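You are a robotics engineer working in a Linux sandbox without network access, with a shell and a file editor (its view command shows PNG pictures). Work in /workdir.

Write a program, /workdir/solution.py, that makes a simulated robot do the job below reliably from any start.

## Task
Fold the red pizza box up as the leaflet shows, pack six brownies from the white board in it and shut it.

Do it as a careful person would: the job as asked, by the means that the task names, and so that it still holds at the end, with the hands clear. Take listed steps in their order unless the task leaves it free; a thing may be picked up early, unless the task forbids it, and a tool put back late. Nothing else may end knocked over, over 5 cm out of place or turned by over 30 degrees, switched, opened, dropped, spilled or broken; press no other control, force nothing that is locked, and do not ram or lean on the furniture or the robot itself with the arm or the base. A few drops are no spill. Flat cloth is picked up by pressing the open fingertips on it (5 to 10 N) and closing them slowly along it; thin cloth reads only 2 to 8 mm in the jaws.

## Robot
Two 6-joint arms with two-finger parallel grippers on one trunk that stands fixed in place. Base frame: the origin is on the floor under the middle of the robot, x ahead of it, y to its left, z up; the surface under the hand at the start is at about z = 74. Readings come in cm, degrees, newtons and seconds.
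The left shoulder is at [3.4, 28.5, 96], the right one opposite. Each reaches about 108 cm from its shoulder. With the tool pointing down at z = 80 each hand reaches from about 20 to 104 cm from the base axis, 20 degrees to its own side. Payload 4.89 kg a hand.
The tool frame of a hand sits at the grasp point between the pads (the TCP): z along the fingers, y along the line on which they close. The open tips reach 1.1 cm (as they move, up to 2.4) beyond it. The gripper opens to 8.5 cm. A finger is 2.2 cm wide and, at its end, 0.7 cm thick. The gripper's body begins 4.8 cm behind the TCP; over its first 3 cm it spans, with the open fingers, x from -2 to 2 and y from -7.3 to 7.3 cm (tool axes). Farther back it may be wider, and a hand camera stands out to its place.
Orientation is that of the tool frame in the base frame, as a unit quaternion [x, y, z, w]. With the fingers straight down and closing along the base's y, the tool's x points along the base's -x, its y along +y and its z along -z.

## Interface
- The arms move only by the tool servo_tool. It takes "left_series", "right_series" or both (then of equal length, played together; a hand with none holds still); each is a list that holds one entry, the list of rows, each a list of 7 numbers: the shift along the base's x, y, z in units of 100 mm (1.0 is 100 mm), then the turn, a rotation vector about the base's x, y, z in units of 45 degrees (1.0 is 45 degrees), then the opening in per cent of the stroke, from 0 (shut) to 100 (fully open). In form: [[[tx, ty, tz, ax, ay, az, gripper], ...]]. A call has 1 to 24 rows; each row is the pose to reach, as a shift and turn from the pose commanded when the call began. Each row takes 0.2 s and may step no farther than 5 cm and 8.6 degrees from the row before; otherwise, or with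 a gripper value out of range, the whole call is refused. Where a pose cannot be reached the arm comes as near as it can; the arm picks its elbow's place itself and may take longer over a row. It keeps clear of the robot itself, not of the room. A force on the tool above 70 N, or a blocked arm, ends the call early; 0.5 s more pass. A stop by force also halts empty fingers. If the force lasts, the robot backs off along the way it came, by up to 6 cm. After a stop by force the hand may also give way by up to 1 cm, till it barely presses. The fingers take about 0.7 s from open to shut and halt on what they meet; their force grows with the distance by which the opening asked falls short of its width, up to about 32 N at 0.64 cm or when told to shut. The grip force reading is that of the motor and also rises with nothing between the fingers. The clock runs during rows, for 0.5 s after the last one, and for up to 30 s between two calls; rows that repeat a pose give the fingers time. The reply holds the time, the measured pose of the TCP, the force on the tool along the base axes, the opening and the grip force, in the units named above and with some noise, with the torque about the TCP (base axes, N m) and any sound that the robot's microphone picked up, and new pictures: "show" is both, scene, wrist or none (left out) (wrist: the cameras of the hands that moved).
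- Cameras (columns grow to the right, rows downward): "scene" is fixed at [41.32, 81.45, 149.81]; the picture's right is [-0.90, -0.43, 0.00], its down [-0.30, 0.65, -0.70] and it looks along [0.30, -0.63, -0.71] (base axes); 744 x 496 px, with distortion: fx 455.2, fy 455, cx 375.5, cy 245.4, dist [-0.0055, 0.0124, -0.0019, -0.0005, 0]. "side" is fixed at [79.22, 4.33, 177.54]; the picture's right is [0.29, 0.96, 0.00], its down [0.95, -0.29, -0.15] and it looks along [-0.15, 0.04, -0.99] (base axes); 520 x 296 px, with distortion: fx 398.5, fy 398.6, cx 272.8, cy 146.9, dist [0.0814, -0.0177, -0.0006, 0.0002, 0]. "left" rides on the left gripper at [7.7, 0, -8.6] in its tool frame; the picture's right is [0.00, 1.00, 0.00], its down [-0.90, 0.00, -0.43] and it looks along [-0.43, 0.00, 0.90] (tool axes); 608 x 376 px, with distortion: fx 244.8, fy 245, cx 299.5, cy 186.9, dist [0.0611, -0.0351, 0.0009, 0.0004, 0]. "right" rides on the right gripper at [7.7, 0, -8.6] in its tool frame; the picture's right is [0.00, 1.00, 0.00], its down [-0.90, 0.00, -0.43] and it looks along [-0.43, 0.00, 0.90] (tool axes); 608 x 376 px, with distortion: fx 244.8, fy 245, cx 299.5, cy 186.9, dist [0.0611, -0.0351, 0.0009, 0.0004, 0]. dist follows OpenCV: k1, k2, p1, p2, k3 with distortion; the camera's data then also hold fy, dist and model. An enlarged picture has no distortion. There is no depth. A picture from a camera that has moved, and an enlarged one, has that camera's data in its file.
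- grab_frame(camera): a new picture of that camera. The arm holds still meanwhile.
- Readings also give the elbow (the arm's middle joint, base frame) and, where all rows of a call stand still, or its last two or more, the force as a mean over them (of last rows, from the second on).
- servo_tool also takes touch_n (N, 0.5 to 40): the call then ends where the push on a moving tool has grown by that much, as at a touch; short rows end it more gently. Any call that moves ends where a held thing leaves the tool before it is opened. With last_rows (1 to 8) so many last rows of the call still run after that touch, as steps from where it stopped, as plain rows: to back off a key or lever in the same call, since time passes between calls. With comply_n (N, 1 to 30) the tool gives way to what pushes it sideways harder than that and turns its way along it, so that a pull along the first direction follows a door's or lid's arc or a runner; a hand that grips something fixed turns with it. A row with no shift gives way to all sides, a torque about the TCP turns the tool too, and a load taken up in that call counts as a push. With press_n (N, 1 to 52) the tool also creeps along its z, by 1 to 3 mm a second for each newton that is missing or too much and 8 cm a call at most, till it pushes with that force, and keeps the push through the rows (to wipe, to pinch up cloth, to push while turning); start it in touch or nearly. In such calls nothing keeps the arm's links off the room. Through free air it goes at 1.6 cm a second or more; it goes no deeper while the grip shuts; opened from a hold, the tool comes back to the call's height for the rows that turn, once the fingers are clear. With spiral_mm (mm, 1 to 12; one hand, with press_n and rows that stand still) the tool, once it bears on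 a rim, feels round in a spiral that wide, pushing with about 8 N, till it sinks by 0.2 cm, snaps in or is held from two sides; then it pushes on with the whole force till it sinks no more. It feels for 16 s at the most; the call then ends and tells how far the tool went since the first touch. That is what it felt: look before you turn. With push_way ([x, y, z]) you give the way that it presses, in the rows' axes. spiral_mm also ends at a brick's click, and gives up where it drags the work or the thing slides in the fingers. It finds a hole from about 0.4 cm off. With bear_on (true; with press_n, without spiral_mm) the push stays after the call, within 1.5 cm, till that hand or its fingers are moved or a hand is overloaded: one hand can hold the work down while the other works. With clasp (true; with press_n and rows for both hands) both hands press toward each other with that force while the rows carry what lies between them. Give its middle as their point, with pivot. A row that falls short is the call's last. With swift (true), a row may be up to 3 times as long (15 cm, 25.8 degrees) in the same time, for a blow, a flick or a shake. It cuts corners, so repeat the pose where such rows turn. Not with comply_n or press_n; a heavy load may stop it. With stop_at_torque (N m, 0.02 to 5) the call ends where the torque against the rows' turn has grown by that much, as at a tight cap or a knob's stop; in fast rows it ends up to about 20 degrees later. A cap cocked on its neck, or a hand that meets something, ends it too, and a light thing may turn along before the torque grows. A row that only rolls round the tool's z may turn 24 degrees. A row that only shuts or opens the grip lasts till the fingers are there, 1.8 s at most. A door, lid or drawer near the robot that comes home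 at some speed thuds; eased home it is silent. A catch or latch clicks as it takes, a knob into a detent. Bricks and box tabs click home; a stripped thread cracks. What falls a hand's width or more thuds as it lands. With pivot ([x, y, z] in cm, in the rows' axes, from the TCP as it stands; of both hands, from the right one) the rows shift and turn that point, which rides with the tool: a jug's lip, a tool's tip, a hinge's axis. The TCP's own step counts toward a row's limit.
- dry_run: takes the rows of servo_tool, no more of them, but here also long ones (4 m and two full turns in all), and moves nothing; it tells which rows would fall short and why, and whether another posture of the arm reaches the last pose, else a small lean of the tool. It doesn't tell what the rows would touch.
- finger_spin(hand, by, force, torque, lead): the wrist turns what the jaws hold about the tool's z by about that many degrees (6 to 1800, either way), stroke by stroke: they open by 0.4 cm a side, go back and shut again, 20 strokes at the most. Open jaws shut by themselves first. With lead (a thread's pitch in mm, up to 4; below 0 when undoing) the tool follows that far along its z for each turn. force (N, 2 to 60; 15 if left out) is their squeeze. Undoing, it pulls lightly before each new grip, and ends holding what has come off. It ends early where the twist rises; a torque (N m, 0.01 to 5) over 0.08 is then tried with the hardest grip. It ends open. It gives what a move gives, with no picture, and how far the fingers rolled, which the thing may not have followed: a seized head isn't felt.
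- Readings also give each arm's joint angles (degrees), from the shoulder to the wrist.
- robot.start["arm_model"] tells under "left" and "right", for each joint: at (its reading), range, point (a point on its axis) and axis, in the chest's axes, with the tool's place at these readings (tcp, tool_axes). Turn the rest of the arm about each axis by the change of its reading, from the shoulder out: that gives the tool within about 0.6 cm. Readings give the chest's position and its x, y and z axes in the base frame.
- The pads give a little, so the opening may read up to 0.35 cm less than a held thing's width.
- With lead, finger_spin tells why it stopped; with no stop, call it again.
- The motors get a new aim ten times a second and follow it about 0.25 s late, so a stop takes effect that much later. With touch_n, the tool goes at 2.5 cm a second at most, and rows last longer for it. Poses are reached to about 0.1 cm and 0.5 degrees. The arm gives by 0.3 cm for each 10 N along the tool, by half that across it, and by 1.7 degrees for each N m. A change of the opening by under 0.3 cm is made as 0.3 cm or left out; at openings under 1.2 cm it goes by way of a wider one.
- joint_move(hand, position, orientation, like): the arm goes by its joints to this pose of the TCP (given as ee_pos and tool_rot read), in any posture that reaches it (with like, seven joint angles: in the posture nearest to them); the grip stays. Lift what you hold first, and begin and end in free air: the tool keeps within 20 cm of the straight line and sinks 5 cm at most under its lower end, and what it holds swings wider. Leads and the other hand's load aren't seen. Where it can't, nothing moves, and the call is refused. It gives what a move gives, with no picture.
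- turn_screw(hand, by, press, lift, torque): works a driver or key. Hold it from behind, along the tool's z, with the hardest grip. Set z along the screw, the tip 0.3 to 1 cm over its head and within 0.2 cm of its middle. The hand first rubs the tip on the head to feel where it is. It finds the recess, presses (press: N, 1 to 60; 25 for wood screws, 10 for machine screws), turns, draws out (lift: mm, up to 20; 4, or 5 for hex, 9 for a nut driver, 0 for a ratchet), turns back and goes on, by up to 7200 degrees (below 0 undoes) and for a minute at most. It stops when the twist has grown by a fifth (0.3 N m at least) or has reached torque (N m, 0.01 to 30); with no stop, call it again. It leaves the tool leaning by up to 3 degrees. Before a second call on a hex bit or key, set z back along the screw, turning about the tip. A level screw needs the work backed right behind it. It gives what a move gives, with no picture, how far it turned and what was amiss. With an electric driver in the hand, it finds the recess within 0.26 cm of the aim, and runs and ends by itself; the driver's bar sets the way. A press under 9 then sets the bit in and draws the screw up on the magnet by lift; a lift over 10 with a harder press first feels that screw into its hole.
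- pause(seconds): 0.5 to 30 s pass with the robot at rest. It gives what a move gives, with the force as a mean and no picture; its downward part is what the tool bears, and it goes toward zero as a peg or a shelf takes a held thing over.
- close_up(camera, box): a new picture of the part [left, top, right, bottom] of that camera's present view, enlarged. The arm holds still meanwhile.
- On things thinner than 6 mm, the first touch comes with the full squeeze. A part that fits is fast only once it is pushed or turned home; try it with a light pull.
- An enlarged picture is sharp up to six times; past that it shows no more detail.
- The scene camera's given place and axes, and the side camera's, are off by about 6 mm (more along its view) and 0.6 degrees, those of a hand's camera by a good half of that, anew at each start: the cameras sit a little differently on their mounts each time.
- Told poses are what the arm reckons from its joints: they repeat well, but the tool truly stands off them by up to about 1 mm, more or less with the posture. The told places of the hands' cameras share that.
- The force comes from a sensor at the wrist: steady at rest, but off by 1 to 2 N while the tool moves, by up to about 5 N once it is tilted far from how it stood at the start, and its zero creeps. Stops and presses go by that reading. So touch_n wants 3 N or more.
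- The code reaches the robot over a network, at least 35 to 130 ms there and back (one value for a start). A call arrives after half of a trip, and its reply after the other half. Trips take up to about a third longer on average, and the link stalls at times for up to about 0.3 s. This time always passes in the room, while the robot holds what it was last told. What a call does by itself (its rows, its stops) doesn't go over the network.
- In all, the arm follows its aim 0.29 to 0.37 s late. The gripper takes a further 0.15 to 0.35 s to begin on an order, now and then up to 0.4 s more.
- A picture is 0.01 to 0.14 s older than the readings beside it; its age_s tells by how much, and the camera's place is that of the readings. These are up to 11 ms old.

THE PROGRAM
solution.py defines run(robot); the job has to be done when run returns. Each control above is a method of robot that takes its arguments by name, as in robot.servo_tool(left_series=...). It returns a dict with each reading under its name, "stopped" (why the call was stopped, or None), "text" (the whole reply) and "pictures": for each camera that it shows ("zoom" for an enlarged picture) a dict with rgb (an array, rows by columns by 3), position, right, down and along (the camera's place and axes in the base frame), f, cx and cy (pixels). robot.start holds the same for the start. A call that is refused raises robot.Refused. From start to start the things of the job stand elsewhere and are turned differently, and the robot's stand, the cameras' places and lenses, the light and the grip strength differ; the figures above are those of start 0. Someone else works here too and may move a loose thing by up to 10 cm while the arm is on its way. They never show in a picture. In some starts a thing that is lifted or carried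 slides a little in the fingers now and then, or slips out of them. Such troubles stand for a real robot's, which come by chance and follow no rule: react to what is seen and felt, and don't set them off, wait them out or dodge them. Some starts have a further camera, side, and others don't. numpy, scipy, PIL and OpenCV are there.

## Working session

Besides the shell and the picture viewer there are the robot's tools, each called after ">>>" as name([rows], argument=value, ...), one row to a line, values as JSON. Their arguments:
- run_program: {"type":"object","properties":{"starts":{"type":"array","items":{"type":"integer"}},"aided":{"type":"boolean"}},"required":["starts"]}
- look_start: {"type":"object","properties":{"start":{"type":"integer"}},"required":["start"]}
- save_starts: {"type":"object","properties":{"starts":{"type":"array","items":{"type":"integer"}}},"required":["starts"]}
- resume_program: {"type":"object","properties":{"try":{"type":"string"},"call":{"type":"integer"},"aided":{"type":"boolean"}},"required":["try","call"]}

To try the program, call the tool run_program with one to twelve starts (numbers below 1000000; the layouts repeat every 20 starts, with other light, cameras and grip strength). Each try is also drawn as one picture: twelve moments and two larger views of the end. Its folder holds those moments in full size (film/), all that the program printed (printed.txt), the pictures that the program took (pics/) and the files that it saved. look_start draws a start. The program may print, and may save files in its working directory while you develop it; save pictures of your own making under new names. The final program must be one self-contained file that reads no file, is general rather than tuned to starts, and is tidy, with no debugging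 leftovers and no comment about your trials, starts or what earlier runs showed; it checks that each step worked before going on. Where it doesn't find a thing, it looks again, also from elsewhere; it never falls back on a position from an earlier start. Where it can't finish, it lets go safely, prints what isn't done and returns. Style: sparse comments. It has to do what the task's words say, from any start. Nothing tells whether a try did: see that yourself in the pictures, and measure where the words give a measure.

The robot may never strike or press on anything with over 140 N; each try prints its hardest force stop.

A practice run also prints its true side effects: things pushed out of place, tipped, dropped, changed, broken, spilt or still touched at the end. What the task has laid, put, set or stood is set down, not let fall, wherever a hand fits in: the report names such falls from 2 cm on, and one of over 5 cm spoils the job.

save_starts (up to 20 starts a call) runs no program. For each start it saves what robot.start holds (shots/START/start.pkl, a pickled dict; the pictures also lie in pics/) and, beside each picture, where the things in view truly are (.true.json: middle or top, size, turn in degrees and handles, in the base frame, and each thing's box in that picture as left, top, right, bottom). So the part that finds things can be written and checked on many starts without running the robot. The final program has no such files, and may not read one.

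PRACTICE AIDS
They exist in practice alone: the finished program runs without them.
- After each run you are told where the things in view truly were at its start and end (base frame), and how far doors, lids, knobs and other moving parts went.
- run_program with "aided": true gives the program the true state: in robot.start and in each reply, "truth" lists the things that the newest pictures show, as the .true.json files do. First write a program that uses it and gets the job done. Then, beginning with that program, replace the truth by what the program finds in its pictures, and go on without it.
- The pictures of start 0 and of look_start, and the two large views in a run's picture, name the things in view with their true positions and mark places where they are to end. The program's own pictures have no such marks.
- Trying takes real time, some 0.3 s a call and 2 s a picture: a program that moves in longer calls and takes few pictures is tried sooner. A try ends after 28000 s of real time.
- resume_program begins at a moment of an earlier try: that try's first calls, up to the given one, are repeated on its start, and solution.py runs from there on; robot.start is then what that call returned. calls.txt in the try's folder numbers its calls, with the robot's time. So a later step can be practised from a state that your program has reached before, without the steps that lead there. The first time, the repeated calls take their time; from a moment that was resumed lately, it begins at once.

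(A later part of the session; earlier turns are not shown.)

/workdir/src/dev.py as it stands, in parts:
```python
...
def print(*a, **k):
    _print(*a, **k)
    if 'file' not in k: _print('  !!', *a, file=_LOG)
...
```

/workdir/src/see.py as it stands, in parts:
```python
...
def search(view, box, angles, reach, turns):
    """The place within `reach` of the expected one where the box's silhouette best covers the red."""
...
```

>>> run_program(starts=[21,23,29,30,31,32,33,34,35,36])

```text
start 21: the program ran to its end; ended at 780 s after 512 calls; force stops 0; side effects: none; picture: runs/068_start21/film.png
truly, at the start (base frame, cm): red pizza box middle [56.5, 30.4, 74.1], turned -3.0 degrees; brownie middle [69.3, -5.4, 76.2], turned 85.0 degrees; red pizza box inside top [56.5, 30.6, 74.3], turned -3.0 degrees; brownie middle [53.5, -3.2, 76.2], turned 80.0 degrees; brownie middle [52.4, -11.1, 76.2], turned 77.0 degrees; brownie middle [68.2, -13.3, 76.2], turned 78.0 degrees; brownie middle [60.3, -12.2, 76.2], turned 87.0 degrees; brownie middle [61.4, -4.3, 76.2], turned 84.0 degrees; red pizza box front wall middle [55.8, 17.9, 74.1], turned to -0.0 degrees (shut 90.0, open 0.0); red pizza box wall top middle [55.7, 15.1, 74.1], turned to -0.0 degrees (shut 90.0, open 0.0); red pizza box left front ear middle [43.8, 18.4, 74.1], turned to -0.0 degrees (shut 90.0, open 0.0); red pizza box inner wall middle [55.5, 12.4, 74.1], turned to 0.0 degrees (shut 90.0, open 0.0); red pizza box left side middle [44.5, 31.1, 74.1], turned to 0.0 degrees (shut 90.0, open 0.0); red pizza box right front ear middle [67.8, 17.0, 74.1], turned to -0.0 degrees (shut 90.0, open 0.0); red pizza box right side middle [68.6, 29.7, 74.1], turned to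 0.0 degrees (shut 90.0, open 0.0); skinning box front clip middle [57.0, -25.1, 74.6], turned to 0.0 degrees (shut 0.0, open 90.0)
truly, at the end (base frame, cm): red pizza box middle [52.6, 16.1, 74.1], turned -1.0 degrees; brownie middle [58.2, 20.2, 75.5], turned 89.0 degrees; red pizza box inside top [52.6, 16.2, 74.3], turned -1.0 degrees; brownie middle [47.4, 20.4, 75.5], turned 89.0 degrees; brownie middle [52.7, 20.3, 75.5], turned -1.0 degrees; brownie middle [58.1, 13.2, 75.5], turned 89.0 degrees; brownie middle [47.2, 13.4, 75.5], turned 89.0 degrees; brownie middle [52.7, 13.3, 75.5], turned 88.0 degrees; red pizza box lid middle [52.6, 16.5, 78.6], turned to 91.6 degrees (shut 90.0, open 0.0); red pizza box back wall middle [52.8, 26.2, 76.6], turned to 90.5 degrees (shut 90.0, open 0.0); red pizza box left back ear middle [45.8, 26.0, 76.6], turned to 90.0 degrees (shut 90.0, open 0.0); red pizza box left front ear middle [45.7, 6.3, 76.6], turned to 89.6 degrees (shut 90.0, open 0.0); red pizza box wall top middle [52.4, 6.2, 78.9], turned to 92.2 degrees (shut 90.0, open 0.0); red pizza box right back ear middle [59.7, 25.7, 76.6], turned to 90.6 degrees (shut 90.0, open 0.0); red pizza box left lid wing middle [43.3, 16.4, 76.7], turned to 87.8 degrees (shut 90.0, open 0.0); red pizza box front wall middle [52.4, 5.9, 76.6], turned to 89.4 degrees (shut 90.0, open 0.0)
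truly, parts that move: red pizza box front wall turns from 90 (shut) to 0 (open) degrees: -0 at the start, -0 to 92.8 on the way, 89.4 at the end; red pizza box wall top turns from 90 (shut) to 0 (open) degrees: -0 at the start, -1 to 94.7 on the way, 92.2 at the end; red pizza box left front ear turns from 90 (shut) to 0 (open) degrees: -0 at the start, -0 to 136.8 on the way, 89.6 at the end; red pizza box inner wall turns from 90 (shut) to 0 (open) degrees: 0 at the start, 0 to 123.7 on the way, 86.9 at the end; red pizza box left side turns from 90 (shut) to 0 (open) degrees: 0 at the start, 0 to 132.5 on the way, 89.4 at the end; red pizza box right front ear turns from 90 (shut) to 0 (open) degrees: -0 at the start, -0 to 134.7 on the way, 89.6 at the end; red pizza box right side turns from 90 (shut) to 0 (open) degrees: 0 at the start, 0 to 130.8 on the way, 89.4 at the end; skinning box front clip turns from 0 (shut) to 90 (open) degrees: 0 at the start, 0 to 0 on the way, 0 at the end
brownie: it slipped from the fingers
brownie: it slipped from the fingers
brownie: it slipped from the fingers
brownie: it slipped from the fingers
done

start 23: the program ran to its end; ended at 783 s after 487 calls; force stops 1, the hardest at 70 N; side effects: none; picture: runs/068_start23/film.png
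truly, at the start (base frame, cm): red pizza box middle [60.9, 14.8, 74.1], turned -2.0 degrees; brownie middle [47.8, -22.4, 76.2], turned 88.0 degrees; red pizza box inside top [60.9, 15.0, 74.3], turned -2.0 degrees; brownie middle [55.8, -21.9, 76.2], turned 98.0 degrees; brownie middle [63.8, -21.5, 76.2], turned 89.0 degrees; brownie middle [47.3, -14.4, 76.2], turned 91.0 degrees; brownie middle [55.3, -13.9, 76.2], turned 95.0 degrees; brownie middle [63.3, -13.5, 76.2], turned 96.0 degrees; leaflet middle [85.4, 16.0, 87.3], turned -93.0 degrees; skinning box front clip middle [57.0, -35.1, 74.6], turned to 0.0 degrees (shut 0.0, open 90.0); skinning box lid middle [57.0, -42.5, 75.7], turned -180.0 degrees; red pizza box right side middle [72.9, 14.4, 74.1], turned to 0.0 degrees (shut 90.0, open 0.0); red pizza box back wall middle [61.3, 27.4, 74.1], turned to -0.0 degrees (shut 90.0, open 0.0); red pizza box right back ear middle [73.3, 26.9, 74.1], turned to 0.0 degrees (shut 90.0, open 0.0); skinning box left clip middle [67.3, -42.5, 74.6], turned to 0.0 degrees (shut 0.0, open 90.0); skinning box right clip middle [46.7, -42.5, 74.6], turned to 0.0 degrees (shut 0.0, open 90.0)
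truly, at the end (base frame, cm): red pizza box middle [52.4, 6.4, 74.1], turned -2.0 degrees; brownie middle [58.2, 10.5, 75.5], turned 88.0 degrees; red pizza box inside top [52.4, 6.5, 74.3], turned -2.0 degrees; brownie middle [47.5, 10.9, 75.5], turned 88.0 degrees; brownie middle [52.7, 10.7, 75.5], turned 88.0 degrees; brownie middle [57.8, 3.6, 75.5], turned 87.0 degrees; brownie middle [46.5, 4.1, 75.5], turned -3.0 degrees; brownie middle [52.4, 3.8, 75.5], turned 87.0 degrees; red pizza box lid middle [52.5, 6.8, 78.6], turned to 91.7 degrees (shut 90.0, open 0.0); red pizza box back wall middle [52.8, 16.5, 76.6], turned to 90.5 degrees (shut 90.0, open 0.0); red pizza box left back ear middle [45.8, 16.4, 76.6], turned to 90.2 degrees (shut 90.0, open 0.0); red pizza box left front ear middle [45.3, -3.2, 76.6], turned to 89.6 degrees (shut 90.0, open 0.0); red pizza box wall top middle [52.1, -3.5, 78.9], turned to 92.6 degrees (shut 90.0, open 0.0); white board middle [55.6, -17.9, 74.5], turned -87.0 degrees; red pizza box right back ear middle [59.8, 15.9, 76.6], turned to 91.7 degrees (shut 90.0, open 0.0); red pizza box left lid wing middle [43.2, 6.9, 76.7], turned to 87.8 degrees (shut 90.0, open 0.0)
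truly, parts that move: skinning box front clip turns from 0 (shut) to 90 (open) degrees: 0 at the start, 0 to 0 on the way, 0 at the end; red pizza box right side turns from 90 (shut) to 0 (open) degrees: 0 at the start, 0 to 130.5 on the way, 89.5 at the end; red pizza box back wall turns from 90 (shut) to 0 (open) degrees: -0 at the start, -0.3 to 90.5 on the way, 90.5 at the end; red pizza box right back ear turns from 90 (shut) to 0 (open) degrees: 0 at the start, 0 to 160.8 on the way, 91.7 at the end; skinning box left clip turns from 0 (shut) to 90 (open) degrees: 0 at the start, 0 to 0 on the way, 0 at the end; skinning box right clip turns from 0 (shut) to 90 (open) degrees: 0 at the start, 0 to 0 on the way, 0 at the end; red pizza box left back ear turns from 90 (shut) to 0 (open) degrees: 0 at the start, 0 to 158.1 on the way, 90.2 at the end; red pizza box left side turns from 90 (shut) to 0 (open) degrees: 0 at the start, 0 to 132.3 on the way, 89.5 at the end
near wall: stopped in row 11 (right hand): the force on the tool passed its limit at 70 N (the readings are from after the stop); the commanded pose is now the measured one
brownie: it slipped from the fingers
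brownie: it slipped from the fingers
brownie: it slipped from the fingers
brownie: it slipped from the fingers
done

start 29: the program ran to its end; ended at 771 s after 507 calls; force stops 0; side effects: none; picture: runs/068_start29/film.png
truly, at the start (base frame, cm): red pizza box middle [50.7, 15.6, 74.1], turned -11.0 degrees; brownie middle [56.4, -17.0, 76.2], turned 83.0 degrees; red pizza box inside top [50.8, 15.8, 74.3], turned -11.0 degrees; brownie middle [64.3, -18.3, 76.2], turned 84.0 degrees; brownie middle [47.2, -23.5, 76.2], turned 76.0 degrees; brownie middle [48.6, -15.7, 76.2], turned 79.0 degrees; brownie middle [63.0, -26.2, 76.2], turned 77.0 degrees; brownie middle [55.1, -24.9, 76.2], turned 86.0 degrees; skinning box front clip middle [52.0, -35.1, 74.6], turned to 0.0 degrees (shut 0.0, open 90.0); skinning box lid middle [52.0, -42.5, 75.7], turned -180.0 degrees; white board middle [55.8, -20.9, 74.5], turned -99.0 degrees; red pizza box right side middle [62.6, 13.3, 74.1], turned to 0.0 degrees (shut 90.0, open 0.0); red pizza box back wall middle [53.1, 28.0, 74.1], turned to -0.0 degrees (shut 90.0, open 0.0); skinning box right clip middle [41.7, -42.5, 74.6], turned to 0.0 degrees (shut 0.0, open 90.0); red pizza box front wall middle [48.3, 3.3, 74.1], turned to -0.0 degrees (shut 90.0, open 0.0); skinning box left clip middle [62.3, -42.5, 74.6], turned to 0.0 degrees (shut 0.0, open 90.0)
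truly, at the end (base frame, cm): red pizza box middle [47.6, 4.7, 74.1], turned -1.0 degrees; brownie middle [53.3, 8.9, 75.5], turned -2.0 degrees; red pizza box inside top [47.6, 4.9, 74.3], turned -1.0 degrees; brownie middle [42.5, 9.2, 75.5], turned 88.0 degrees; brownie middle [47.8, 9.1, 75.5], turned 88.0 degrees; brownie middle [53.0, 2.0, 75.5], turned 89.0 degrees; brownie middle [42.3, 2.2, 75.5], turned 89.0 degrees; brownie middle [47.7, 2.1, 75.5], turned 89.0 degrees; red pizza box lid middle [47.7, 5.2, 78.6], turned to 91.6 degrees (shut 90.0, open 0.0); red pizza box back wall middle [47.8, 14.9, 76.6], turned to 90.5 degrees (shut 90.0, open 0.0); red pizza box left back ear middle [40.9, 14.6, 76.6], turned to 91.0 degrees (shut 90.0, open 0.0); red pizza box left front ear middle [40.7, -5.0, 76.6], turned to 89.6 degrees (shut 90.0, open 0.0); red pizza box wall top middle [47.4, -5.1, 78.9], turned to 92.5 degrees (shut 90.0, open 0.0); red pizza box left lid wing middle [38.4, 5.1, 76.7], turned to 87.8 degrees (shut 90.0, open 0.0); red pizza box left side middle [38.0, 4.9, 76.6], turned to 89.5 degrees (shut 90.0, open 0.0); red pizza box front wall middle [47.4, -5.4, 76.6], turned to 89.4 degrees (shut 90.0, open 0.0)
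truly, parts that move: skinning box front clip turns from 0 (shut) to 90 (open) degrees: 0 at the start, 0 to 0 on the way, 0 at the end; red pizza box right side turns from 90 (shut) to 0 (open) degrees: 0 at the start, 0 to 131 on the way, 89.5 at the end; red pizza box back wall turns from 90 (shut) to 0 (open) degrees: -0 at the start, -0.2 to 90.6 on the way, 90.5 at the end; skinning box right clip turns from 0 (shut) to 90 (open) degrees: 0 at the start, 0 to 0 on the way, 0 at the end; red pizza box front wall turns from 90 (shut) to 0 (open) degrees: -0 at the start, -0 to 91.6 on the way, 89.4 at the end; skinning box left clip turns from 0 (shut) to 90 (open) degrees: 0 at the start, 0 to 0 on the way, 0 at the end; red pizza box left back ear turns from 90 (shut) to 0 (open) degrees: 0 at the start, 0 to 159.8 on the way, 91 at the end; red pizza box left side turns from 90 (shut) to 0 (open) degrees: 0 at the start, 0 to 132.4 on the way, 89.5 at the end
near wall: the edge slipped off the finger
brownie: it slipped from the fingers
brownie: it slipped from the fingers
brownie: it slipped from the fingers
brownie: it slipped from the fingers
done

start 30: the program ran to its end; ended at 1149 s after 708 calls; force stops 0; side effects: none; picture: runs/068_start30/film.png
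truly, at the start (base frame, cm): red pizza box middle [58.5, 24.1, 74.1], turned -9.0 degrees; brownie middle [67.9, -17.6, 76.2], turned 85.0 degrees; red pizza box inside top [58.5, 24.3, 74.3], turned -9.0 degrees; brownie middle [59.9, -17.4, 76.2], turned 94.0 degrees; brownie middle [60.1, -9.4, 76.2], turned 91.0 degrees; brownie middle [52.1, -9.3, 76.2], turned 87.0 degrees; brownie middle [51.9, -17.3, 76.2], turned 84.0 degrees; brownie middle [68.1, -9.6, 76.2], turned 92.0 degrees; red pizza box left side middle [46.6, 25.9, 74.1], turned to 0.0 degrees (shut 90.0, open 0.0); skinning box front clip middle [57.0, -30.1, 74.6], turned to 0.0 degrees (shut 0.0, open 90.0); white board middle [60.0, -13.4, 74.5], turned -91.0 degrees; red pizza box front wall middle [56.6, 11.7, 74.1], turned to -0.0 degrees (shut 90.0, open 0.0); red pizza box left front ear middle [44.7, 13.3, 74.1], turned to -0.0 degrees (shut 90.0, open 0.0); red pizza box wall top middle [56.2, 9.0, 74.1], turned to 0.0 degrees (shut 90.0, open 0.0); red pizza box inner wall middle [55.8, 6.3, 74.1], turned to 0.0 degrees (shut 90.0, open 0.0); skinning box lid middle [57.0, -37.5, 75.7], turned -180.0 degrees
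truly, at the end (base frame, cm): red pizza box middle [52.7, 9.9, 74.1], turned -2.0 degrees; brownie middle [53.0, 14.0, 75.5], turned 86.0 degrees; red pizza box inside top [52.7, 10.1, 74.3], turned -2.0 degrees; brownie middle [58.5, 13.8, 75.5], turned 88.0 degrees; brownie middle [47.5, 14.3, 75.5], turned 87.0 degrees; brownie middle [58.1, 7.0, 75.5], turned -3.0 degrees; brownie middle [47.4, 7.5, 75.5], turned -2.0 degrees; brownie middle [52.7, 7.2, 75.5], turned 88.0 degrees; red pizza box lid middle [52.7, 10.4, 78.6], turned to 91.6 degrees (shut 90.0, open 0.0); red pizza box back wall middle [53.1, 20.0, 76.6], turned to 90.5 degrees (shut 90.0, open 0.0); red pizza box left back ear middle [46.1, 20.0, 76.6], turned to 90.6 degrees (shut 90.0, open 0.0); red pizza box left front ear middle [45.6, 0.3, 76.6], turned to 89.6 degrees (shut 90.0, open 0.0); red pizza box wall top middle [52.4, 0.1, 78.9], turned to 92.4 degrees (shut 90.0, open 0.0); red pizza box right back ear middle [60.1, 19.4, 76.6], turned to 91.8 degrees (shut 90.0, open 0.0); red pizza box left lid wing middle [43.5, 10.5, 76.7], turned to 87.8 degrees (shut 90.0, open 0.0); red pizza box left side middle [43.1, 10.3, 76.6], turned to 89.4 degrees (shut 90.0, open 0.0)
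truly, parts that move: red pizza box left side turns from 90 (shut) to 0 (open) degrees: 0 at the start, 0 to 132 on the way, 89.4 at the end; skinning box front clip turns from 0 (shut) to 90 (open) degrees: 0 at the start, 0 to 0 on the way, 0 at the end; red pizza box front wall turns from 90 (shut) to 0 (open) degrees: -0 at the start, -0.1 to 92 on the way, 89.4 at the end; red pizza box left front ear turns from 90 (shut) to 0 (open) degrees: -0 at the start, -0 to 139.2 on the way, 89.6 at the end; red pizza box wall top turns from 90 (shut) to 0 (open) degrees: 0 at the start, -0.7 to 94.5 on the way, 92.4 at the end; red pizza box inner wall turns from 90 (shut) to 0 (open) degrees: 0 at the start, 0 to 122.4 on the way, 86.8 at the end; red pizza box left back ear turns from 90 (shut) to 0 (open) degrees: 0 at the start, 0 to 158.8 on the way, 90.6 at the end; red pizza box back wall turns from 90 (shut) to 0 (open) degrees: -0 at the start, -0.2 to 90.5 on the way, 90.5 at the end
brownie: it slipped from the fingers
brownie: it slipped from the fingers
brownie: it slipped from the fingers
brownie: it slipped from the fingers
brownie: it slipped from the fingers
done

start 31: the program ran to its end; ended at 950 s after 598 calls; force stops 0; side effects: none; picture: runs/068_start31/film.png
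truly, at the start (base frame, cm): red pizza box middle [62.8, 26.2, 74.1], turned -5.0 degrees; brownie middle [57.7, -6.5, 76.2], turned 89.0 degrees; red pizza box inside top [62.8, 26.4, 74.3], turned -5.0 degrees; brownie middle [57.7, -14.5, 76.2], turned 86.0 degrees; brownie middle [65.7, -6.5, 76.2], turned 93.0 degrees; brownie middle [65.7, -14.5, 76.2], turned 96.0 degrees; brownie middle [73.7, -14.4, 76.2], turned 87.0 degrees; brownie middle [73.7, -6.4, 76.2], turned 94.0 degrees; red pizza box left front ear middle [49.8, 14.4, 74.1], turned to -0.0 degrees (shut 90.0, open 0.0); red pizza box left side middle [50.8, 27.1, 74.1], turned to 0.0 degrees (shut 90.0, open 0.0); red pizza box front wall middle [61.8, 13.6, 74.1], turned to -0.0 degrees (shut 90.0, open 0.0); skinning box front clip middle [67.0, -30.1, 74.6], turned to 0.0 degrees (shut 0.0, open 90.0); red pizza box wall top middle [61.6, 10.9, 74.1], turned to -0.0 degrees (shut 90.0, open 0.0); skinning box lid middle [67.0, -37.5, 75.7], turned -180.0 degrees; red pizza box inner wall middle [61.4, 8.2, 74.1], turned to 0.0 degrees (shut 90.0, open 0.0); skinning box right clip middle [56.7, -37.5, 74.6], turned to 0.0 degrees (shut 0.0, open 90.0)
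truly, at the end (base frame, cm): red pizza box middle [63.2, 12.5, 74.1], turned -2.0 degrees; brownie middle [68.6, 9.5, 75.5], turned -3.0 degrees; red pizza box inside top [63.2, 12.7, 74.3], turned -2.0 degrees; brownie middle [68.9, 16.5, 75.5], turned 87.0 degrees; brownie middle [63.4, 16.6, 75.5], turned -3.0 degrees; brownie middle [58.1, 16.9, 75.5], turned 87.0 degrees; brownie middle [57.8, 10.0, 75.5], turned 87.0 degrees; brownie middle [63.2, 9.7, 75.5], turned 88.0 degrees; red pizza box lid middle [63.2, 13.0, 78.6], turned to 91.6 degrees (shut 90.0, open 0.0); red pizza box back wall middle [63.6, 22.7, 76.6], turned to 90.5 degrees (shut 90.0, open 0.0); red pizza box left back ear middle [56.7, 22.6, 76.6], turned to 91.6 degrees (shut 90.0, open 0.0); red pizza box left front ear middle [56.1, 3.0, 76.6], turned to 89.6 degrees (shut 90.0, open 0.0); red pizza box wall top middle [62.8, 2.7, 78.9], turned to 92.4 degrees (shut 90.0, open 0.0); white board middle [65.7, -10.5, 74.5], turned -89.0 degrees; red pizza box left lid wing middle [54.0, 13.1, 76.7], turned to 87.8 degrees (shut 90.0, open 0.0); red pizza box right back ear middle [70.6, 22.0, 76.6], turned to 91.6 degrees (shut 90.0, open 0.0)
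truly, parts that move: red pizza box left front ear turns from 90 (shut) to 0 (open) degrees: -0 at the start, -0 to 136.3 on the way, 89.6 at the end; red pizza box left side turns from 90 (shut) to 0 (open) degrees: 0 at the start, 0 to 132.1 on the way, 89.5 at the end; red pizza box front wall turns from 90 (shut) to 0 (open) degrees: -0 at the start, -0 to 90.6 on the way, 89.4 at the end; skinning box front clip turns from 0 (shut) to 90 (open) degrees: 0 at the start, 0 to 0 on the way, 0 at the end; red pizza box wall top turns from 90 (shut) to 0 (open) degrees: -0 at the start, -0.3 to 94.6 on the way, 92.4 at the end; red pizza box inner wall turns from 90 (shut) to 0 (open) degrees: 0 at the start, 0 to 123.7 on the way, 86.7 at the end; skinning box right clip turns from 0 (shut) to 90 (open) degrees: 0 at the start, 0 to 0 on the way, 0 at the end; skinning box back clip turns from 0 (shut) to 90 (open) degrees: 0 at the start, 0 to 0 on the way, 0 at the end
brownie: it slipped from the fingers
brownie: it slipped from the fingers
brownie: it slipped from the fingers
brownie: it slipped from the fingers
done

start 32: the program ran to its end; ended at 1230 s after 795 calls; force stops 0; side effects: none; picture: runs/068_start32/film.png
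truly, at the start (base frame, cm): red pizza box middle [58.8, 14.0, 74.1], turned -11.0 degrees; brownie middle [56.1, -23.3, 76.2], turned 79.0 degrees; red pizza box inside top [58.8, 14.1, 74.3], turned -11.0 degrees; brownie middle [64.8, -16.1, 76.2], turned 86.0 degrees; brownie middle [64.0, -24.0, 76.2], turned 89.0 degrees; brownie middle [56.9, -15.3, 76.2], turned 82.0 degrees; brownie middle [72.0, -24.8, 76.2], turned 80.0 degrees; brownie middle [72.8, -16.9, 76.2], turned 87.0 degrees; skinning box front clip middle [62.0, -35.1, 74.6], turned to 0.0 degrees (shut 0.0, open 90.0); skinning box lid middle [62.0, -42.5, 75.7], turned -180.0 degrees; skinning box right clip middle [51.7, -42.5, 74.6], turned to 0.0 degrees (shut 0.0, open 90.0); red pizza box left side middle [46.9, 16.2, 74.1], turned to 0.0 degrees (shut 90.0, open 0.0); skinning box back clip middle [62.0, -49.9, 74.6], turned to 0.0 degrees (shut 0.0, open 90.0); red pizza box front wall middle [56.5, 1.6, 74.1], turned to -0.0 degrees (shut 90.0, open 0.0); skinning box left clip middle [72.3, -42.5, 74.6], turned to 0.0 degrees (shut 0.0, open 90.0); red pizza box left front ear middle [44.6, 3.7, 74.1], turned to -0.0 degrees (shut 90.0, open 0.0)
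truly, at the end (base frame, cm): red pizza box middle [57.7, 4.2, 74.1], turned -3.0 degrees; brownie middle [58.0, 8.5, 75.5], turned -3.0 degrees; red pizza box inside top [57.7, 4.4, 74.3], turned -3.0 degrees; brownie middle [63.4, 8.2, 75.5], turned 87.0 degrees; brownie middle [52.5, 8.7, 75.5], turned 87.0 degrees; brownie middle [63.1, 1.3, 75.5], turned -3.0 degrees; brownie middle [52.3, 1.7, 75.5], turned -3.0 degrees; brownie middle [57.7, 1.5, 75.5], turned -3.0 degrees; red pizza box lid middle [57.7, 4.6, 78.6], turned to 91.6 degrees (shut 90.0, open 0.0); red pizza box back wall middle [58.1, 14.3, 76.6], turned to 90.5 degrees (shut 90.0, open 0.0); red pizza box left back ear middle [51.1, 14.3, 76.6], turned to 90.2 degrees (shut 90.0, open 0.0); red pizza box left front ear middle [50.5, -5.4, 76.6], turned to 89.6 degrees (shut 90.0, open 0.0); red pizza box wall top middle [57.3, -5.7, 78.9], turned to 92.3 degrees (shut 90.0, open 0.0); red pizza box left lid wing middle [48.4, 4.8, 76.7], turned to 87.8 degrees (shut 90.0, open 0.0); red pizza box front wall middle [57.2, -6.0, 76.6], turned to 89.4 degrees (shut 90.0, open 0.0); red pizza box left side middle [48.0, 4.6, 76.6], turned to 89.4 degrees (shut 90.0, open 0.0)
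truly, parts that move: skinning box front clip turns from 0 (shut) to 90 (open) degrees: 0 at the start, 0 to 0 on the way, 0 at the end; skinning box right clip turns from 0 (shut) to 90 (open) degrees: 0 at the start, 0 to 0 on the way, 0 at the end; red pizza box left side turns from 90 (shut) to 0 (open) degrees: 0 at the start, 0 to 131.7 on the way, 89.4 at the end; skinning box back clip turns from 0 (shut) to 90 (open) degrees: 0 at the start, 0 to 0 on the way, 0 at the end; red pizza box front wall turns from 90 (shut) to 0 (open) degrees: -0 at the start, -0 to 91.9 on the way, 89.4 at the end; skinning box left clip turns from 0 (shut) to 90 (open) degrees: 0 at the start, 0 to 0 on the way, 0 at the end; red pizza box left front ear turns from 90 (shut) to 0 (open) degrees: -0 at the start, -0 to 137.9 on the way, 89.6 at the end; red pizza box wall top turns from 90 (shut) to 0 (open) degrees: -0 at the start, -0.7 to 94.7 on the way, 92.3 at the end
brownie: it slipped from the fingers
brownie: it slipped from the fingers
brownie: it slipped from the fingers
brownie: it slipped from the fingers
brownie: it slipped from the fingers
done

start 33: the program ran to its end; ended at 914 s after 597 calls; force stops 0; side effects: none; picture: runs/068_start33/film.png
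truly, at the start (base frame, cm): red pizza box middle [52.8, 15.4, 74.2], turned -17.0 degrees; brownie middle [45.3, -19.1, 76.2], turned 75.0 degrees; red pizza box inside top [52.8, 15.5, 74.3], turned -17.0 degrees; brownie middle [59.2, -30.5, 76.2], turned 73.0 degrees; brownie middle [43.6, -26.9, 76.2], turned 72.0 degrees; brownie middle [51.4, -28.7, 76.2], turned 82.0 degrees; brownie middle [53.1, -20.9, 76.2], turned 79.0 degrees; brownie middle [60.9, -22.7, 76.2], turned 80.0 degrees; skinning box front clip middle [52.0, -40.1, 74.6], turned to 0.0 degrees (shut 0.0, open 90.0); skinning box lid middle [52.0, -47.5, 75.7], turned -180.0 degrees; skinning box right clip middle [41.7, -47.5, 74.6], turned to 0.0 degrees (shut 0.0, open 90.0); skinning box left clip middle [62.4, -47.5, 74.6], turned to 0.0 degrees (shut 0.0, open 90.0); skinning box back clip middle [52.0, -54.8, 74.6], turned to 0.0 degrees (shut 0.0, open 90.0); white board middle [52.3, -24.8, 74.5], turned -103.0 degrees; leaflet middle [79.6, 7.1, 87.3], turned -93.0 degrees; red pizza box right side middle [64.4, 11.9, 74.2], turned to -0.0 degrees (shut 90.0, open 0.0)
truly, at the end (base frame, cm): red pizza box middle [46.2, 7.2, 74.1], turned -3.0 degrees; brownie middle [52.0, 11.2, 75.5], turned 87.0 degrees; red pizza box inside top [46.2, 7.4, 74.3], turned -3.0 degrees; brownie middle [41.2, 11.6, 75.5], turned 177.0 degrees; brownie middle [46.5, 11.3, 75.5], turned 87.0 degrees; brownie middle [51.1, 4.1, 75.5], turned 177.0 degrees; brownie middle [40.9, 4.7, 75.5], turned 87.0 degrees; brownie middle [46.1, 4.4, 75.5], turned -3.0 degrees; red pizza box lid middle [46.2, 7.7, 78.6], turned to 91.7 degrees (shut 90.0, open 0.0); red pizza box back wall middle [46.8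, 17.3, 76.6], turned to 90.5 degrees (shut 90.0, open 0.0); red pizza box left back ear middle [39.8, 17.4, 76.6], turned to 90.1 degrees (shut 90.0, open 0.0); red pizza box left front ear middle [38.9, -2.2, 76.6], turned to 89.6 degrees (shut 90.0, open 0.0); red pizza box wall top middle [45.6, -2.6, 78.9], turned to 91.8 degrees (shut 90.0, open 0.0); red pizza box left lid wing middle [36.9, 8.0, 76.7], turned to 87.8 degrees (shut 90.0, open 0.0); red pizza box front wall middle [45.6, -3.0, 76.6], turned to 89.4 degrees (shut 90.0, open 0.0); red pizza box left side middle [36.5, 7.8, 76.6], turned to 89.4 degrees (shut 90.0, open 0.0)
truly, parts that move: skinning box front clip turns from 0 (shut) to 90 (open) degrees: 0 at the start, 0 to 0 on the way, 0 at the end; skinning box right clip turns from 0 (shut) to 90 (open) degrees: 0 at the start, 0 to 0 on the way, 0 at the end; skinning box left clip turns from 0 (shut) to 90 (open) degrees: 0 at the start, 0 to 0 on the way, 0 at the end; skinning box back clip turns from 0 (shut) to 90 (open) degrees: 0 at the start, 0 to 0 on the way, 0 at the end; red pizza box right side turns from 90 (shut) to 0 (open) degrees: -0 at the start, -0 to 132.1 on the way, 89.4 at the end; red pizza box right front ear turns from 90 (shut) to 0 (open) degrees: -0 at the start, -0 to 135.4 on the way, 89.6 at the end; red pizza box right back ear turns from 90 (shut) to 0 (open) degrees: -0 at the start, -0 to 159.7 on the way, 90.5 at the end; red pizza box left back ear turns from 90 (shut) to 0 (open) degrees: 0 at the start, 0 to 158.9 on the way, 90.1 at the end
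brownie: it slipped from the fingers
brownie: it slipped from the fingers
brownie: it slipped from the fingers
brownie: it slipped from the fingers
brownie: it slipped from the fingers
brownie: the brownie is gone
done

start 34: the program ran to its end; ended at 789 s after 474 calls; force stops 0; side effects: none; picture: runs/068_start34/film.png
truly, at the start (base frame, cm): red pizza box middle [46.1, 23.0, 74.1], turned 10.0 degrees; brownie middle [42.5, -22.5, 76.2], turned -1.0 degrees; red pizza box inside top [46.1, 23.2, 74.3], turned 10.0 degrees; brownie middle [50.5, -22.1, 76.2], turned 6.0 degrees; brownie middle [41.7, -6.5, 76.2], turned -2.0 degrees; brownie middle [50.1, -14.1, 76.2], turned 5.0 degrees; brownie middle [42.1, -14.5, 76.2], turned 8.0 degrees; brownie middle [49.7, -6.1, 76.2], turned 1.0 degrees; leaflet middle [74.4, 18.5, 87.3], turned -90.0 degrees; red pizza box right front ear middle [60.2, 12.6, 74.1], turned to -0.0 degrees (shut 90.0, open 0.0); red pizza box front wall middle [48.3, 10.6, 74.1], turned to -0.0 degrees (shut 90.0, open 0.0); red pizza box wall top middle [48.8, 7.9, 74.1], turned to -0.0 degrees (shut 90.0, open 0.0); red pizza box right side middle [58.0, 25.1, 74.1], turned to 0.0 degrees (shut 90.0, open 0.0); red pizza box inner wall middle [49.3, 5.3, 74.1], turned to 0.0 degrees (shut 90.0, open 0.0); skinning box left clip middle [57.3, -37.5, 74.6], turned to 0.0 degrees (shut 0.0, open 90.0); skinning box lid middle [47.0, -37.5, 75.7], turned -180.0 degrees
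truly, at the end (base frame, cm): red pizza box middle [46.9, 13.0, 74.1], turned -2.0 degrees; brownie middle [52.5, 17.1, 75.5], turned -2.0 degrees; red pizza box inside top [46.9, 13.2, 74.3], turned -2.0 degrees; brownie middle [47.2, 17.3, 75.5], turned -93.0 degrees; brownie middle [41.8, 17.5, 75.5], turned -2.0 degrees; brownie middle [52.4, 10.2, 75.5], turned -2.0 degrees; brownie middle [41.5, 10.5, 75.5], turned -2.0 degrees; brownie middle [47.0, 10.3, 75.5], turned -2.0 degrees; white board middle [46.1, -14.3, 74.5], turned -177.0 degrees; red pizza box lid middle [46.9, 13.4, 78.6], turned to 91.6 degrees (shut 90.0, open 0.0); red pizza box back wall middle [47.2, 23.1, 76.6], turned to 90.5 degrees (shut 90.0, open 0.0); red pizza box left back ear middle [40.2, 23.0, 76.6], turned to 90.3 degrees (shut 90.0, open 0.0); red pizza box left front ear middle [39.8, 3.4, 76.6], turned to 89.6 degrees (shut 90.0, open 0.0); red pizza box wall top middle [46.6, 3.1, 78.9], turned to 92.4 degrees (shut 90.0, open 0.0); red pizza box left lid wing middle [37.6, 13.5, 76.7], turned to 87.8 degrees (shut 90.0, open 0.0); red pizza box front wall middle [46.6, 2.8, 76.6], turned to 89.4 degrees (shut 90.0, open 0.0)
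truly, parts that move: red pizza box right front ear turns from 90 (shut) to 0 (open) degrees: -0 at the start, -0 to 135.1 on the way, 89.6 at the end; red pizza box front wall turns from 90 (shut) to 0 (open) degrees: -0 at the start, -0 to 91.8 on the way, 89.4 at the end; red pizza box wall top turns from 90 (shut) to 0 (open) degrees: -0 at the start, -1.8 to 94.5 on the way, 92.4 at the end; red pizza box right side turns from 90 (shut) to 0 (open) degrees: 0 at the start, 0 to 130.7 on the way, 89.4 at the end; red pizza box inner wall turns from 90 (shut) to 0 (open) degrees: 0 at the start, 0 to 124.2 on the way, 86.8 at the end; skinning box left clip turns from 0 (shut) to 90 (open) degrees: 0 at the start, 0 to 0 on the way, 0 at the end; red pizza box back wall turns from 90 (shut) to 0 (open) degrees: -0 at the start, -0.2 to 90.5 on the way, 90.5 at the end; skinning box front clip turns from 0 (shut) to 90 (open) degrees: 0 at the start, 0 to 0 on the way, 0 at the end
brownie: it slipped from the fingers
brownie: it slipped from the fingers
brownie: it slipped from the fingers
brownie: it slipped from the fingers
done

start 35: the program ran to its end; ended at 816 s after 532 calls; force stops 0; side effects: none; picture: runs/068_start35/film.png
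truly, at the start (base frame, cm): red pizza box middle [56.1, 23.9, 74.1], turned 14.0 degrees; brownie middle [53.0, -9.0, 76.2], turned 92.0 degrees; red pizza box inside top [56.1, 24.1, 74.3], turned 14.0 degrees; brownie middle [53.6, -17.0, 76.2], turned 89.0 degrees; brownie middle [61.6, -16.4, 76.2], turned 99.0 degrees; brownie middle [69.0, -7.8, 76.2], turned 97.0 degrees; brownie middle [61.0, -8.4, 76.2], turned 96.0 degrees; brownie middle [69.6, -15.8, 76.2], turned 90.0 degrees; white board middle [61.3, -12.4, 74.5], turned -86.0 degrees; leaflet middle [84.8, 19.7, 87.3], turned -91.0 degrees; red pizza box right back ear middle [64.8, 38.9, 74.1], turned to 0.0 degrees (shut 90.0, open 0.0); skinning box front clip middle [57.0, -30.1, 74.6], turned to 0.0 degrees (shut 0.0, open 90.0); red pizza box right side middle [67.8, 26.8, 74.1], turned to 0.0 degrees (shut 90.0, open 0.0); red pizza box back wall middle [53.1, 36.1, 74.1], turned to -0.0 degrees (shut 90.0, open 0.0); skinning box lid middle [57.0, -37.5, 75.7], turned -180.0 degrees; red pizza box right lid wing middle [60.9, 50.8, 74.1], turned to 0.0 degrees (shut 90.0, open 0.0)
truly, at the end (base frame, cm): red pizza box middle [52.2, 12.1, 74.1], turned -1.0 degrees; brownie middle [57.9, 16.0, 75.5], turned -1.0 degrees; red pizza box inside top [52.2, 12.2, 74.3], turned -1.0 degrees; brownie middle [47.2, 16.2, 75.5], turned -1.0 degrees; brownie middle [52.1, 16.1, 75.5], turned 177.0 degrees; brownie middle [57.7, 9.1, 75.5], turned 89.0 degrees; brownie middle [46.9, 9.3, 75.5], turned 89.0 degrees; brownie middle [52.4, 9.2, 75.5], turned -1.0 degrees; red pizza box lid middle [52.2, 12.5, 78.6], turned to 91.6 degrees (shut 90.0, open 0.0); red pizza box back wall middle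 [52.4, 22.2, 76.6], turned to 90.5 degrees (shut 90.0, open 0.0); red pizza box left back ear middle [45.4, 21.9, 76.6], turned to 91.2 degrees (shut 90.0, open 0.0); red pizza box left front ear middle [45.3, 2.3, 76.6], turned to 89.6 degrees (shut 90.0, open 0.0); red pizza box wall top middle [52.0, 2.2, 79.0], turned to 89.6 degrees (shut 90.0, open 0.0); red pizza box right back ear middle [59.4, 21.7, 76.6], turned to 90.9 degrees (shut 90.0, open 0.0); red pizza box left lid wing middle [42.9, 12.4, 76.7], turned to 87.8 degrees (shut 90.0, open 0.0); red pizza box left side middle [42.5, 12.2, 76.6], turned to 89.4 degrees (shut 90.0, open 0.0)
truly, parts that move: red pizza box right back ear turns from 90 (shut) to 0 (open) degrees: 0 at the start, 0 to 159.8 on the way, 90.9 at the end; skinning box front clip turns from 0 (shut) to 90 (open) degrees: 0 at the start, 0 to 0 on the way, 0 at the end; red pizza box right side turns from 90 (shut) to 0 (open) degrees: 0 at the start, 0 to 131.1 on the way, 89.1 at the end; red pizza box back wall turns from 90 (shut) to 0 (open) degrees: -0 at the start, -0.2 to 90.5 on the way, 90.5 at the end; red pizza box right lid wing turns from 90 (shut) to 0 (open) degrees: 0 at the start, 0 to 110.4 on the way, 87.8 at the end; red pizza box left back ear turns from 90 (shut) to 0 (open) degrees: 0 at the start, 0 to 160.4 on the way, 91.2 at the end; red pizza box left side turns from 90 (shut) to 0 (open) degrees: 0 at the start, 0 to 133.2 on the way, 89.4 at the end; red pizza box left lid wing turns from 90 (shut) to 0 (open) degrees: 0 at the start, 0 to 115 on the way, 87.8 at the end
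brownie: it slipped from the fingers
brownie: it slipped from the fingers
brownie: it slipped from the fingers
brownie: it slipped from the fingers
brownie: it slipped from the fingers
brownie: the brownie is gone
brownie: the brownie is gone
done

start 36: the program ran to its end; ended at 998 s after 644 calls; force stops 1, the hardest at 70 N; side effects: none; picture: runs/068_start36/film.png
truly, at the start (base frame, cm): red pizza box middle [48.5, 17.2, 74.1], turned 7.0 degrees; brownie middle [39.7, -11.2, 76.2], turned 80.0 degrees; red pizza box inside top [48.5, 17.3, 74.3], turned 7.0 degrees; brownie middle [38.6, -19.2, 76.2], turned 77.0 degrees; brownie middle [54.4, -21.4, 76.2], turned 78.0 degrees; brownie middle [46.5, -20.3, 76.2], turned 87.0 degrees; brownie middle [47.6, -12.3, 76.2], turned 84.0 degrees; brownie middle [55.5, -13.4, 76.2], turned 85.0 degrees; tea towel middle [75.5, -22.1, 76.0], its own corners [[76.9, -36.7, 74.1], [81.7, -23.0, 74.1], [70.2, -10.9, 74.1], [70.5, -21.1, 76.4]], 21% lying open; skinning box left clip middle [57.3, -37.5, 74.6], turned to 0.0 degrees (shut 0.0, open 90.0); leaflet middle [75.8, 20.3, 87.3], turned -91.0 degrees; leaflet middle [77.4, -62.0, 87.3], turned -90.0 degrees; red pizza box right side middle [60.5, 18.7, 74.1], turned to 0.0 degrees (shut 90.0, open 0.0); red pizza box right front ear middle [62.1, 6.1, 74.1], turned to -0.0 degrees (shut 90.0, open 0.0); red pizza box front wall middle [50.2, 4.7, 74.1], turned to -0.0 degrees (shut 90.0, open 0.0); red pizza box wall top middle [50.5, 2.0, 74.1], turned to -0.0 degrees (shut 90.0, open 0.0)
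truly, at the end (base frame, cm): red pizza box middle [47.1, 8.4, 74.1], turned -1.0 degrees; brownie middle [52.6, 12.5, 75.5], turned 90.0 degrees; red pizza box inside top [47.1, 8.6, 74.3], turned -1.0 degrees; brownie middle [41.8, 12.6, 75.5], turned -1.0 degrees; brownie middle [47.2, 12.5, 75.5], turned 90.0 degrees; brownie middle [52.6, 5.6, 75.5], turned 90.0 degrees; brownie middle [41.8, 5.6, 75.5], turned -91.0 degrees; brownie middle [46.9, 5.6, 75.5], turned 179.0 degrees; red pizza box lid middle [47.1, 8.9, 78.6], turned to 91.6 degrees (shut 90.0, open 0.0); white board middle [47.1, -16.3, 74.5], turned -98.0 degrees; red pizza box back wall middle [47.2, 18.6, 76.6], turned to 90.5 degrees (shut 90.0, open 0.0); red pizza box left back ear middle [40.2, 18.3, 76.6], turned to 91.1 degrees (shut 90.0, open 0.0); red pizza box left front ear middle [40.2, -1.3, 76.6], turned to 89.6 degrees (shut 90.0, open 0.0); red pizza box wall top middle [47.0, -1.4, 78.9], turned to 92.6 degrees (shut 90.0, open 0.0); red pizza box right back ear middle [54.2, 18.1, 76.6], turned to 91.0 degrees (shut 90.0, open 0.0); red pizza box left lid wing middle [37.8, 8.7, 76.7], turned to 87.8 degrees (shut 90.0, open 0.0)
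truly, parts that move: skinning box left clip turns from 0 (shut) to 90 (open) degrees: 0 at the start, 0 to 0 on the way, 0 at the end; red pizza box right side turns from 90 (shut) to 0 (open) degrees: 0 at the start, 0 to 131.3 on the way, 89.5 at the end; red pizza box right front ear turns from 90 (shut) to 0 (open) degrees: -0 at the start, -0.1 to 135.7 on the way, 89.6 at the end; red pizza box front wall turns from 90 (shut) to 0 (open) degrees: -0 at the start, -0.1 to 90.6 on the way, 89.4 at the end; red pizza box wall top turns from 90 (shut) to 0 (open) degrees: -0 at the start, -1.9 to 94.7 on the way, 92.6 at the end; red pizza box inner wall turns from 90 (shut) to 0 (open) degrees: 0 at the start, 0 to 124 on the way, 86.5 at the end; red pizza box back wall turns from 90 (shut) to 0 (open) degrees: -0 at the start, -0.2 to 90.5 on the way, 90.5 at the end; red pizza box left back ear turns from 90 (shut) to 0 (open) degrees: 0 at the start, 0 to 159.8 on the way, 91.1 at the end
near wall: stopped in row 5 (right hand): the force on the tool passed its limit at 70 N (the readings are from after the stop); the commanded pose is now the measured one
brownie: it slipped from the fingers
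brownie: it slipped from the fingers
brownie: it slipped from the fingers
brownie: it slipped from the fingers
done
```

```bash
cd /workdir && grep -n -E "roll|taken|pinched|bearing|pressed|lid|squeezed|carried" runs/068_start35/log.txt | grep -v rolled | cut -c1-200 | head -50; echo; grep -n -E "pinched|bearing|pressed" runs/068_start34/log.txt | cut -c1-200; grep -n "lambda" v/mock.py; tail -3 runs/068_start35/log.txt | cut -c1-200; ls runs/068_start35/film
```

```text
50:183 pinched r tip=[  0.02 -15.99   2.64] F=[-2.3  1.8 -1.1] op=0.32 gf=34.6 oF=[-3.  1. 36.] 
53:198 roll r tip=[-3.47 -7.78  6.99] F=[-5.8 -1.5 14.4] op=0.0 gf=29.7 oF=[-3.  1. 36.] 
54:203 taken l tip=[ 5.08 -6.33  6.87] F=[-5.9  5.4 22.8] op=0.0 gf=29.3 oF=[-2. -2. -1.] 
55:209 roll l tip=[ 5.12 -8.12  3.24] F=[-0.9  4.4 10.1] op=0.0 gf=29.8 oF=[-1. -3. -2.] 
56:215 pinched r tip=[-4.88 -9.75  2.78] F=[-2.1 -1.  15.5] op=1.6 gf=27.2 oF=[-2. -1.  1.] 
57:217 pinched r tip=[-4.88 -9.91  2.45] F=[-0.1 -3.9  9.6] op=0.93 gf=39.8 oF=[-1.  0.  1.] 
58:219 bearing r tip=[-4.87 -9.89  2.43] F=[-3.7 -8.  26.7] op=0.93 gf=40.0 oF=[-1. -0.  0.] 
59:223 pressed l tip=[ 5.5  -9.71  5.33] F=[-14.9   1.5  51.3] op=0.0 gf=29.8 oF=[ 2. -5. 23.] 
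60:226 pressed l tip=[ 5.57 -9.65  5.16] F=[-12.5   3.5  51. ] op=0.0 gf=30.3 oF=[ 1. -5. 23.]  heard: click, click
61:229 pressed l tip=[ 5.58 -9.66  5.06] F=[-12.1   3.1  51.1] op=0.0 gf=29.7 oF=[ 1. -5. 23.] 
92:352 lid lifted l tip=[-0.04 21.6  21.12] F=[-0.8 -3.4 -0.7] op=0.29 gf=34.5 oF=[-3.  1. 22.] 
93:365 lid up l tip=[-0.06  5.46 13.97] F=[-0.6  0.7  0.4] op=0.0 gf=29.0 oF=[-3. -1. 21.] 
261:782 lid up l tip=[-0.06  7.92 16.08] F=[-2.2  0.   0.2] op=0.0 gf=30.4 oF=[-2. -4. -0.] 
262:787 squeezed l tip=[ 6.89  5.6  15.28] F=[ 8.2 -0.3 -0.3] op=4.96 gf=3.1 oF=[-11.  -5.  -0.] 
263:787 squeezed r tip=[-9.98  3.93 14.92] F=[-11.4  -5.2  -0.3] op=0.0 gf=29.4 oF=[ 8. -0. -0.] 
264:792 carried l tip=[ 6.59 -0.79  9.12] F=[ 5.7 -0.4  4.6] op=4.93 gf=3.2 oF=[-7. -4. -2.] 
265:792 carried r tip=[-9.8  -2.11  7.8 ] F=[-7.  -4.5 -2.2] op=0.0 gf=31.9 oF=[ 6. -0.  5.] 
266:802 lid down l tip=[-0.09 -2.25  5.04] F=[-0.  -1.   5.4] op=0.0 gf=29.7 oF=[-3. -4. -1.] 
267:804 pressed l tip=[-0.09 -2.26  4.83] F=[-1.4 -0.6 11.5] op=0.0 gf=29.3 oF=[-3. -4. -1.] 

51:191 pinched r tip=[ -0.04 -15.97   2.66] F=[0.3 1.5 0.4] op=0.31 gf=23.9 oF=[-2.  3. 35.] 
57:226 pinched r tip=[-4.86 -9.89  2.64] F=[-1.6 -2.5  8. ] op=1.51 gf=20.0 oF=[-1. -1.  0.] 
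58:228 pinched r tip=[-4.89 -9.88  2.37] F=[-0.  -1.7  3.7] op=0.92 gf=28.4 oF=[-1. -0.  1.] 
59:230 bearing r tip=[-4.89 -9.85  2.34] F=[-5.2 -6.8 25.9] op=0.92 gf=29.1 oF=[-1. -0.  1.] 
60:235 pressed l tip=[ 5.61 -9.6   4.98] F=[-11.9   2.1  51.8] op=0.0 gf=18.9 oF=[-1. -4. 23.]  heard: click, click
61:238 pressed l tip=[ 5.62 -9.61  4.98] F=[-11.8   2.   51.8] op=0.0 gf=18.8 oF=[-1. -5. 25.] 
238:774 pressed l tip=[-0.   -2.24  4.8 ] F=[-2.6 -0.6 11. ] op=0.0 gf=19.4 oF=[-1. -2.  0.] 
33:hidden=lambda *a:np.array([job.box.at(u,v,.3) for u in (11,12,12.5) for v in (28,29,30)]) if _h and _h.pop() else []
34:job.locate=loc; job.view=lambda h:None
38:job.find_packed=lambda:list(pk); job.find_waiting=lambda count:list(wt)
41:oc=job.carry; job.nuts_below=lambda *a:[np.array([0.1,0.1])]
51:ll=job.lower_lid; job.lower_lid=lambda: ll() or True
52:ol=job.lift_lid; job.lift_lid=lambda: ol() or True
804 pressed l tip=[-0.09 -2.26  4.83] F=[-1.4 -0.6 11.5] op=0.0 gf=29.3 oF=[-3. -4. -1.] 
816 look#149 l [52.48 11.96] -1.3 q=87/112=0.78 d=0.07  
  !! done
00_0s.png
01_37s.png
02_61s.png
03_99s.png
04_149s.png
05_189s.png
06_268s.png
07_332s.png
08_459s.png
09_631s.png
10_702s.png
11_816s.png
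```

```bash
cd /workdir && sed -i 's/job.find_packed=lambda:list(pk)/job.find_packed=lambda spot:list(pk)/' v/mock.py && for f in runs/05[2-9]_*/log.txt runs/06[0-8]_*/log.txt; do python3 - "$f" <<'EOF'
import sys,re
L=open(sys.argv[1]).read().split('\n')
b=[l for l in L if ' bearing ' in l]
if b:
    p=[l for l in L if ' pressed l' in l and float(re.search(r'F=\[(.*?)\]',l).group(1).split()[2])>30]
    print(sys.argv[1][5:17],'gf',[re.search(r'gf=(\S+)',l).group(1) for l in b],[re.search(r'tip=\[(.*?)\]',l).group(1).split()[2]+'*'*l.count('click') for l in p])
EOF
done
```

```text
052_start24/ gf ['30.6'] ['4.93**', '4.92']
052_start28/ gf ['31.2'] ['4.94**', '4.94']
052_start29/ gf ['30.7'] ['4.95**', '4.91']
052_start30/ gf ['32.4'] ['4.96**', '4.96']
052_start32/ gf ['17.8'] ['4.96**', '4.96']
052_start37/ gf ['29.8'] ['4.93**', '4.91']
052_start40/ gf ['27.6'] ['4.92**', '4.92']
052_start42/ gf ['35.4'] ['5.07**', '4.97']
052_start53/ gf ['36.7'] ['4.94**', '4.91']
052_start54/ gf ['17.4'] ['5.**', '5.']
052_start56/ gf ['21.5'] ['4.95**', '4.95']
052_start58/ gf ['42.5'] ['5.31', '5.27', '5.1**', '5.01']
054_start104 gf ['14.1'] ['4.88**', '4.88']
054_start105 gf ['42.6'] ['5.08**', '4.94']
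059_start158 gf ['29.1'] ['5.**', '5.']
060_start118 gf ['31.3'] ['4.96**', '4.96']
060_start178 gf ['36.9'] ['5.18', '4.97**', '4.91']
060_start500 gf ['25.5'] ['4.99**', '4.99']
063_start20/ gf ['34.7'] ['4.97**', '4.97']
063_start209 gf ['39.6'] ['5.1**', '4.98']
063_start21/ gf ['22.5'] ['4.92**', '4.92']
063_start22/ gf ['22.5'] ['4.96**', '4.96']
063_start23/ gf ['27.1'] ['4.97**', '4.97']
063_start24/ gf ['31.8'] ['4.95**', '4.95']
063_start25/ gf ['22.4'] ['4.97**', '4.97']
063_start26/ gf ['36.6'] ['4.99**', '4.96']
063_start27/ gf ['15.4'] ['4.94**', '4.94']
063_start28/ gf ['29.0'] ['4.96**', '4.96']
068_start21/ gf ['16.0'] ['4.9**', '4.9']
068_start23/ gf ['16.9'] ['5.01**', '5.02']
068_start29/ gf ['22.6'] ['4.91**', '4.91']
068_start30/ gf ['34.2'] ['4.98**', '4.97']
068_start31/ gf ['24.4'] ['5.08**', '5.07']
068_start32/ gf ['16.9'] ['4.97**', '4.94']
068_start33/ gf ['28.6'] ['4.89**', '4.88']
068_start34/ gf ['29.1'] ['4.98**', '4.98']
068_start35/ gf ['40.0'] ['5.33', '5.16**', '5.06']
068_start36/ gf ['19.8'] ['4.94**', '4.94']
```

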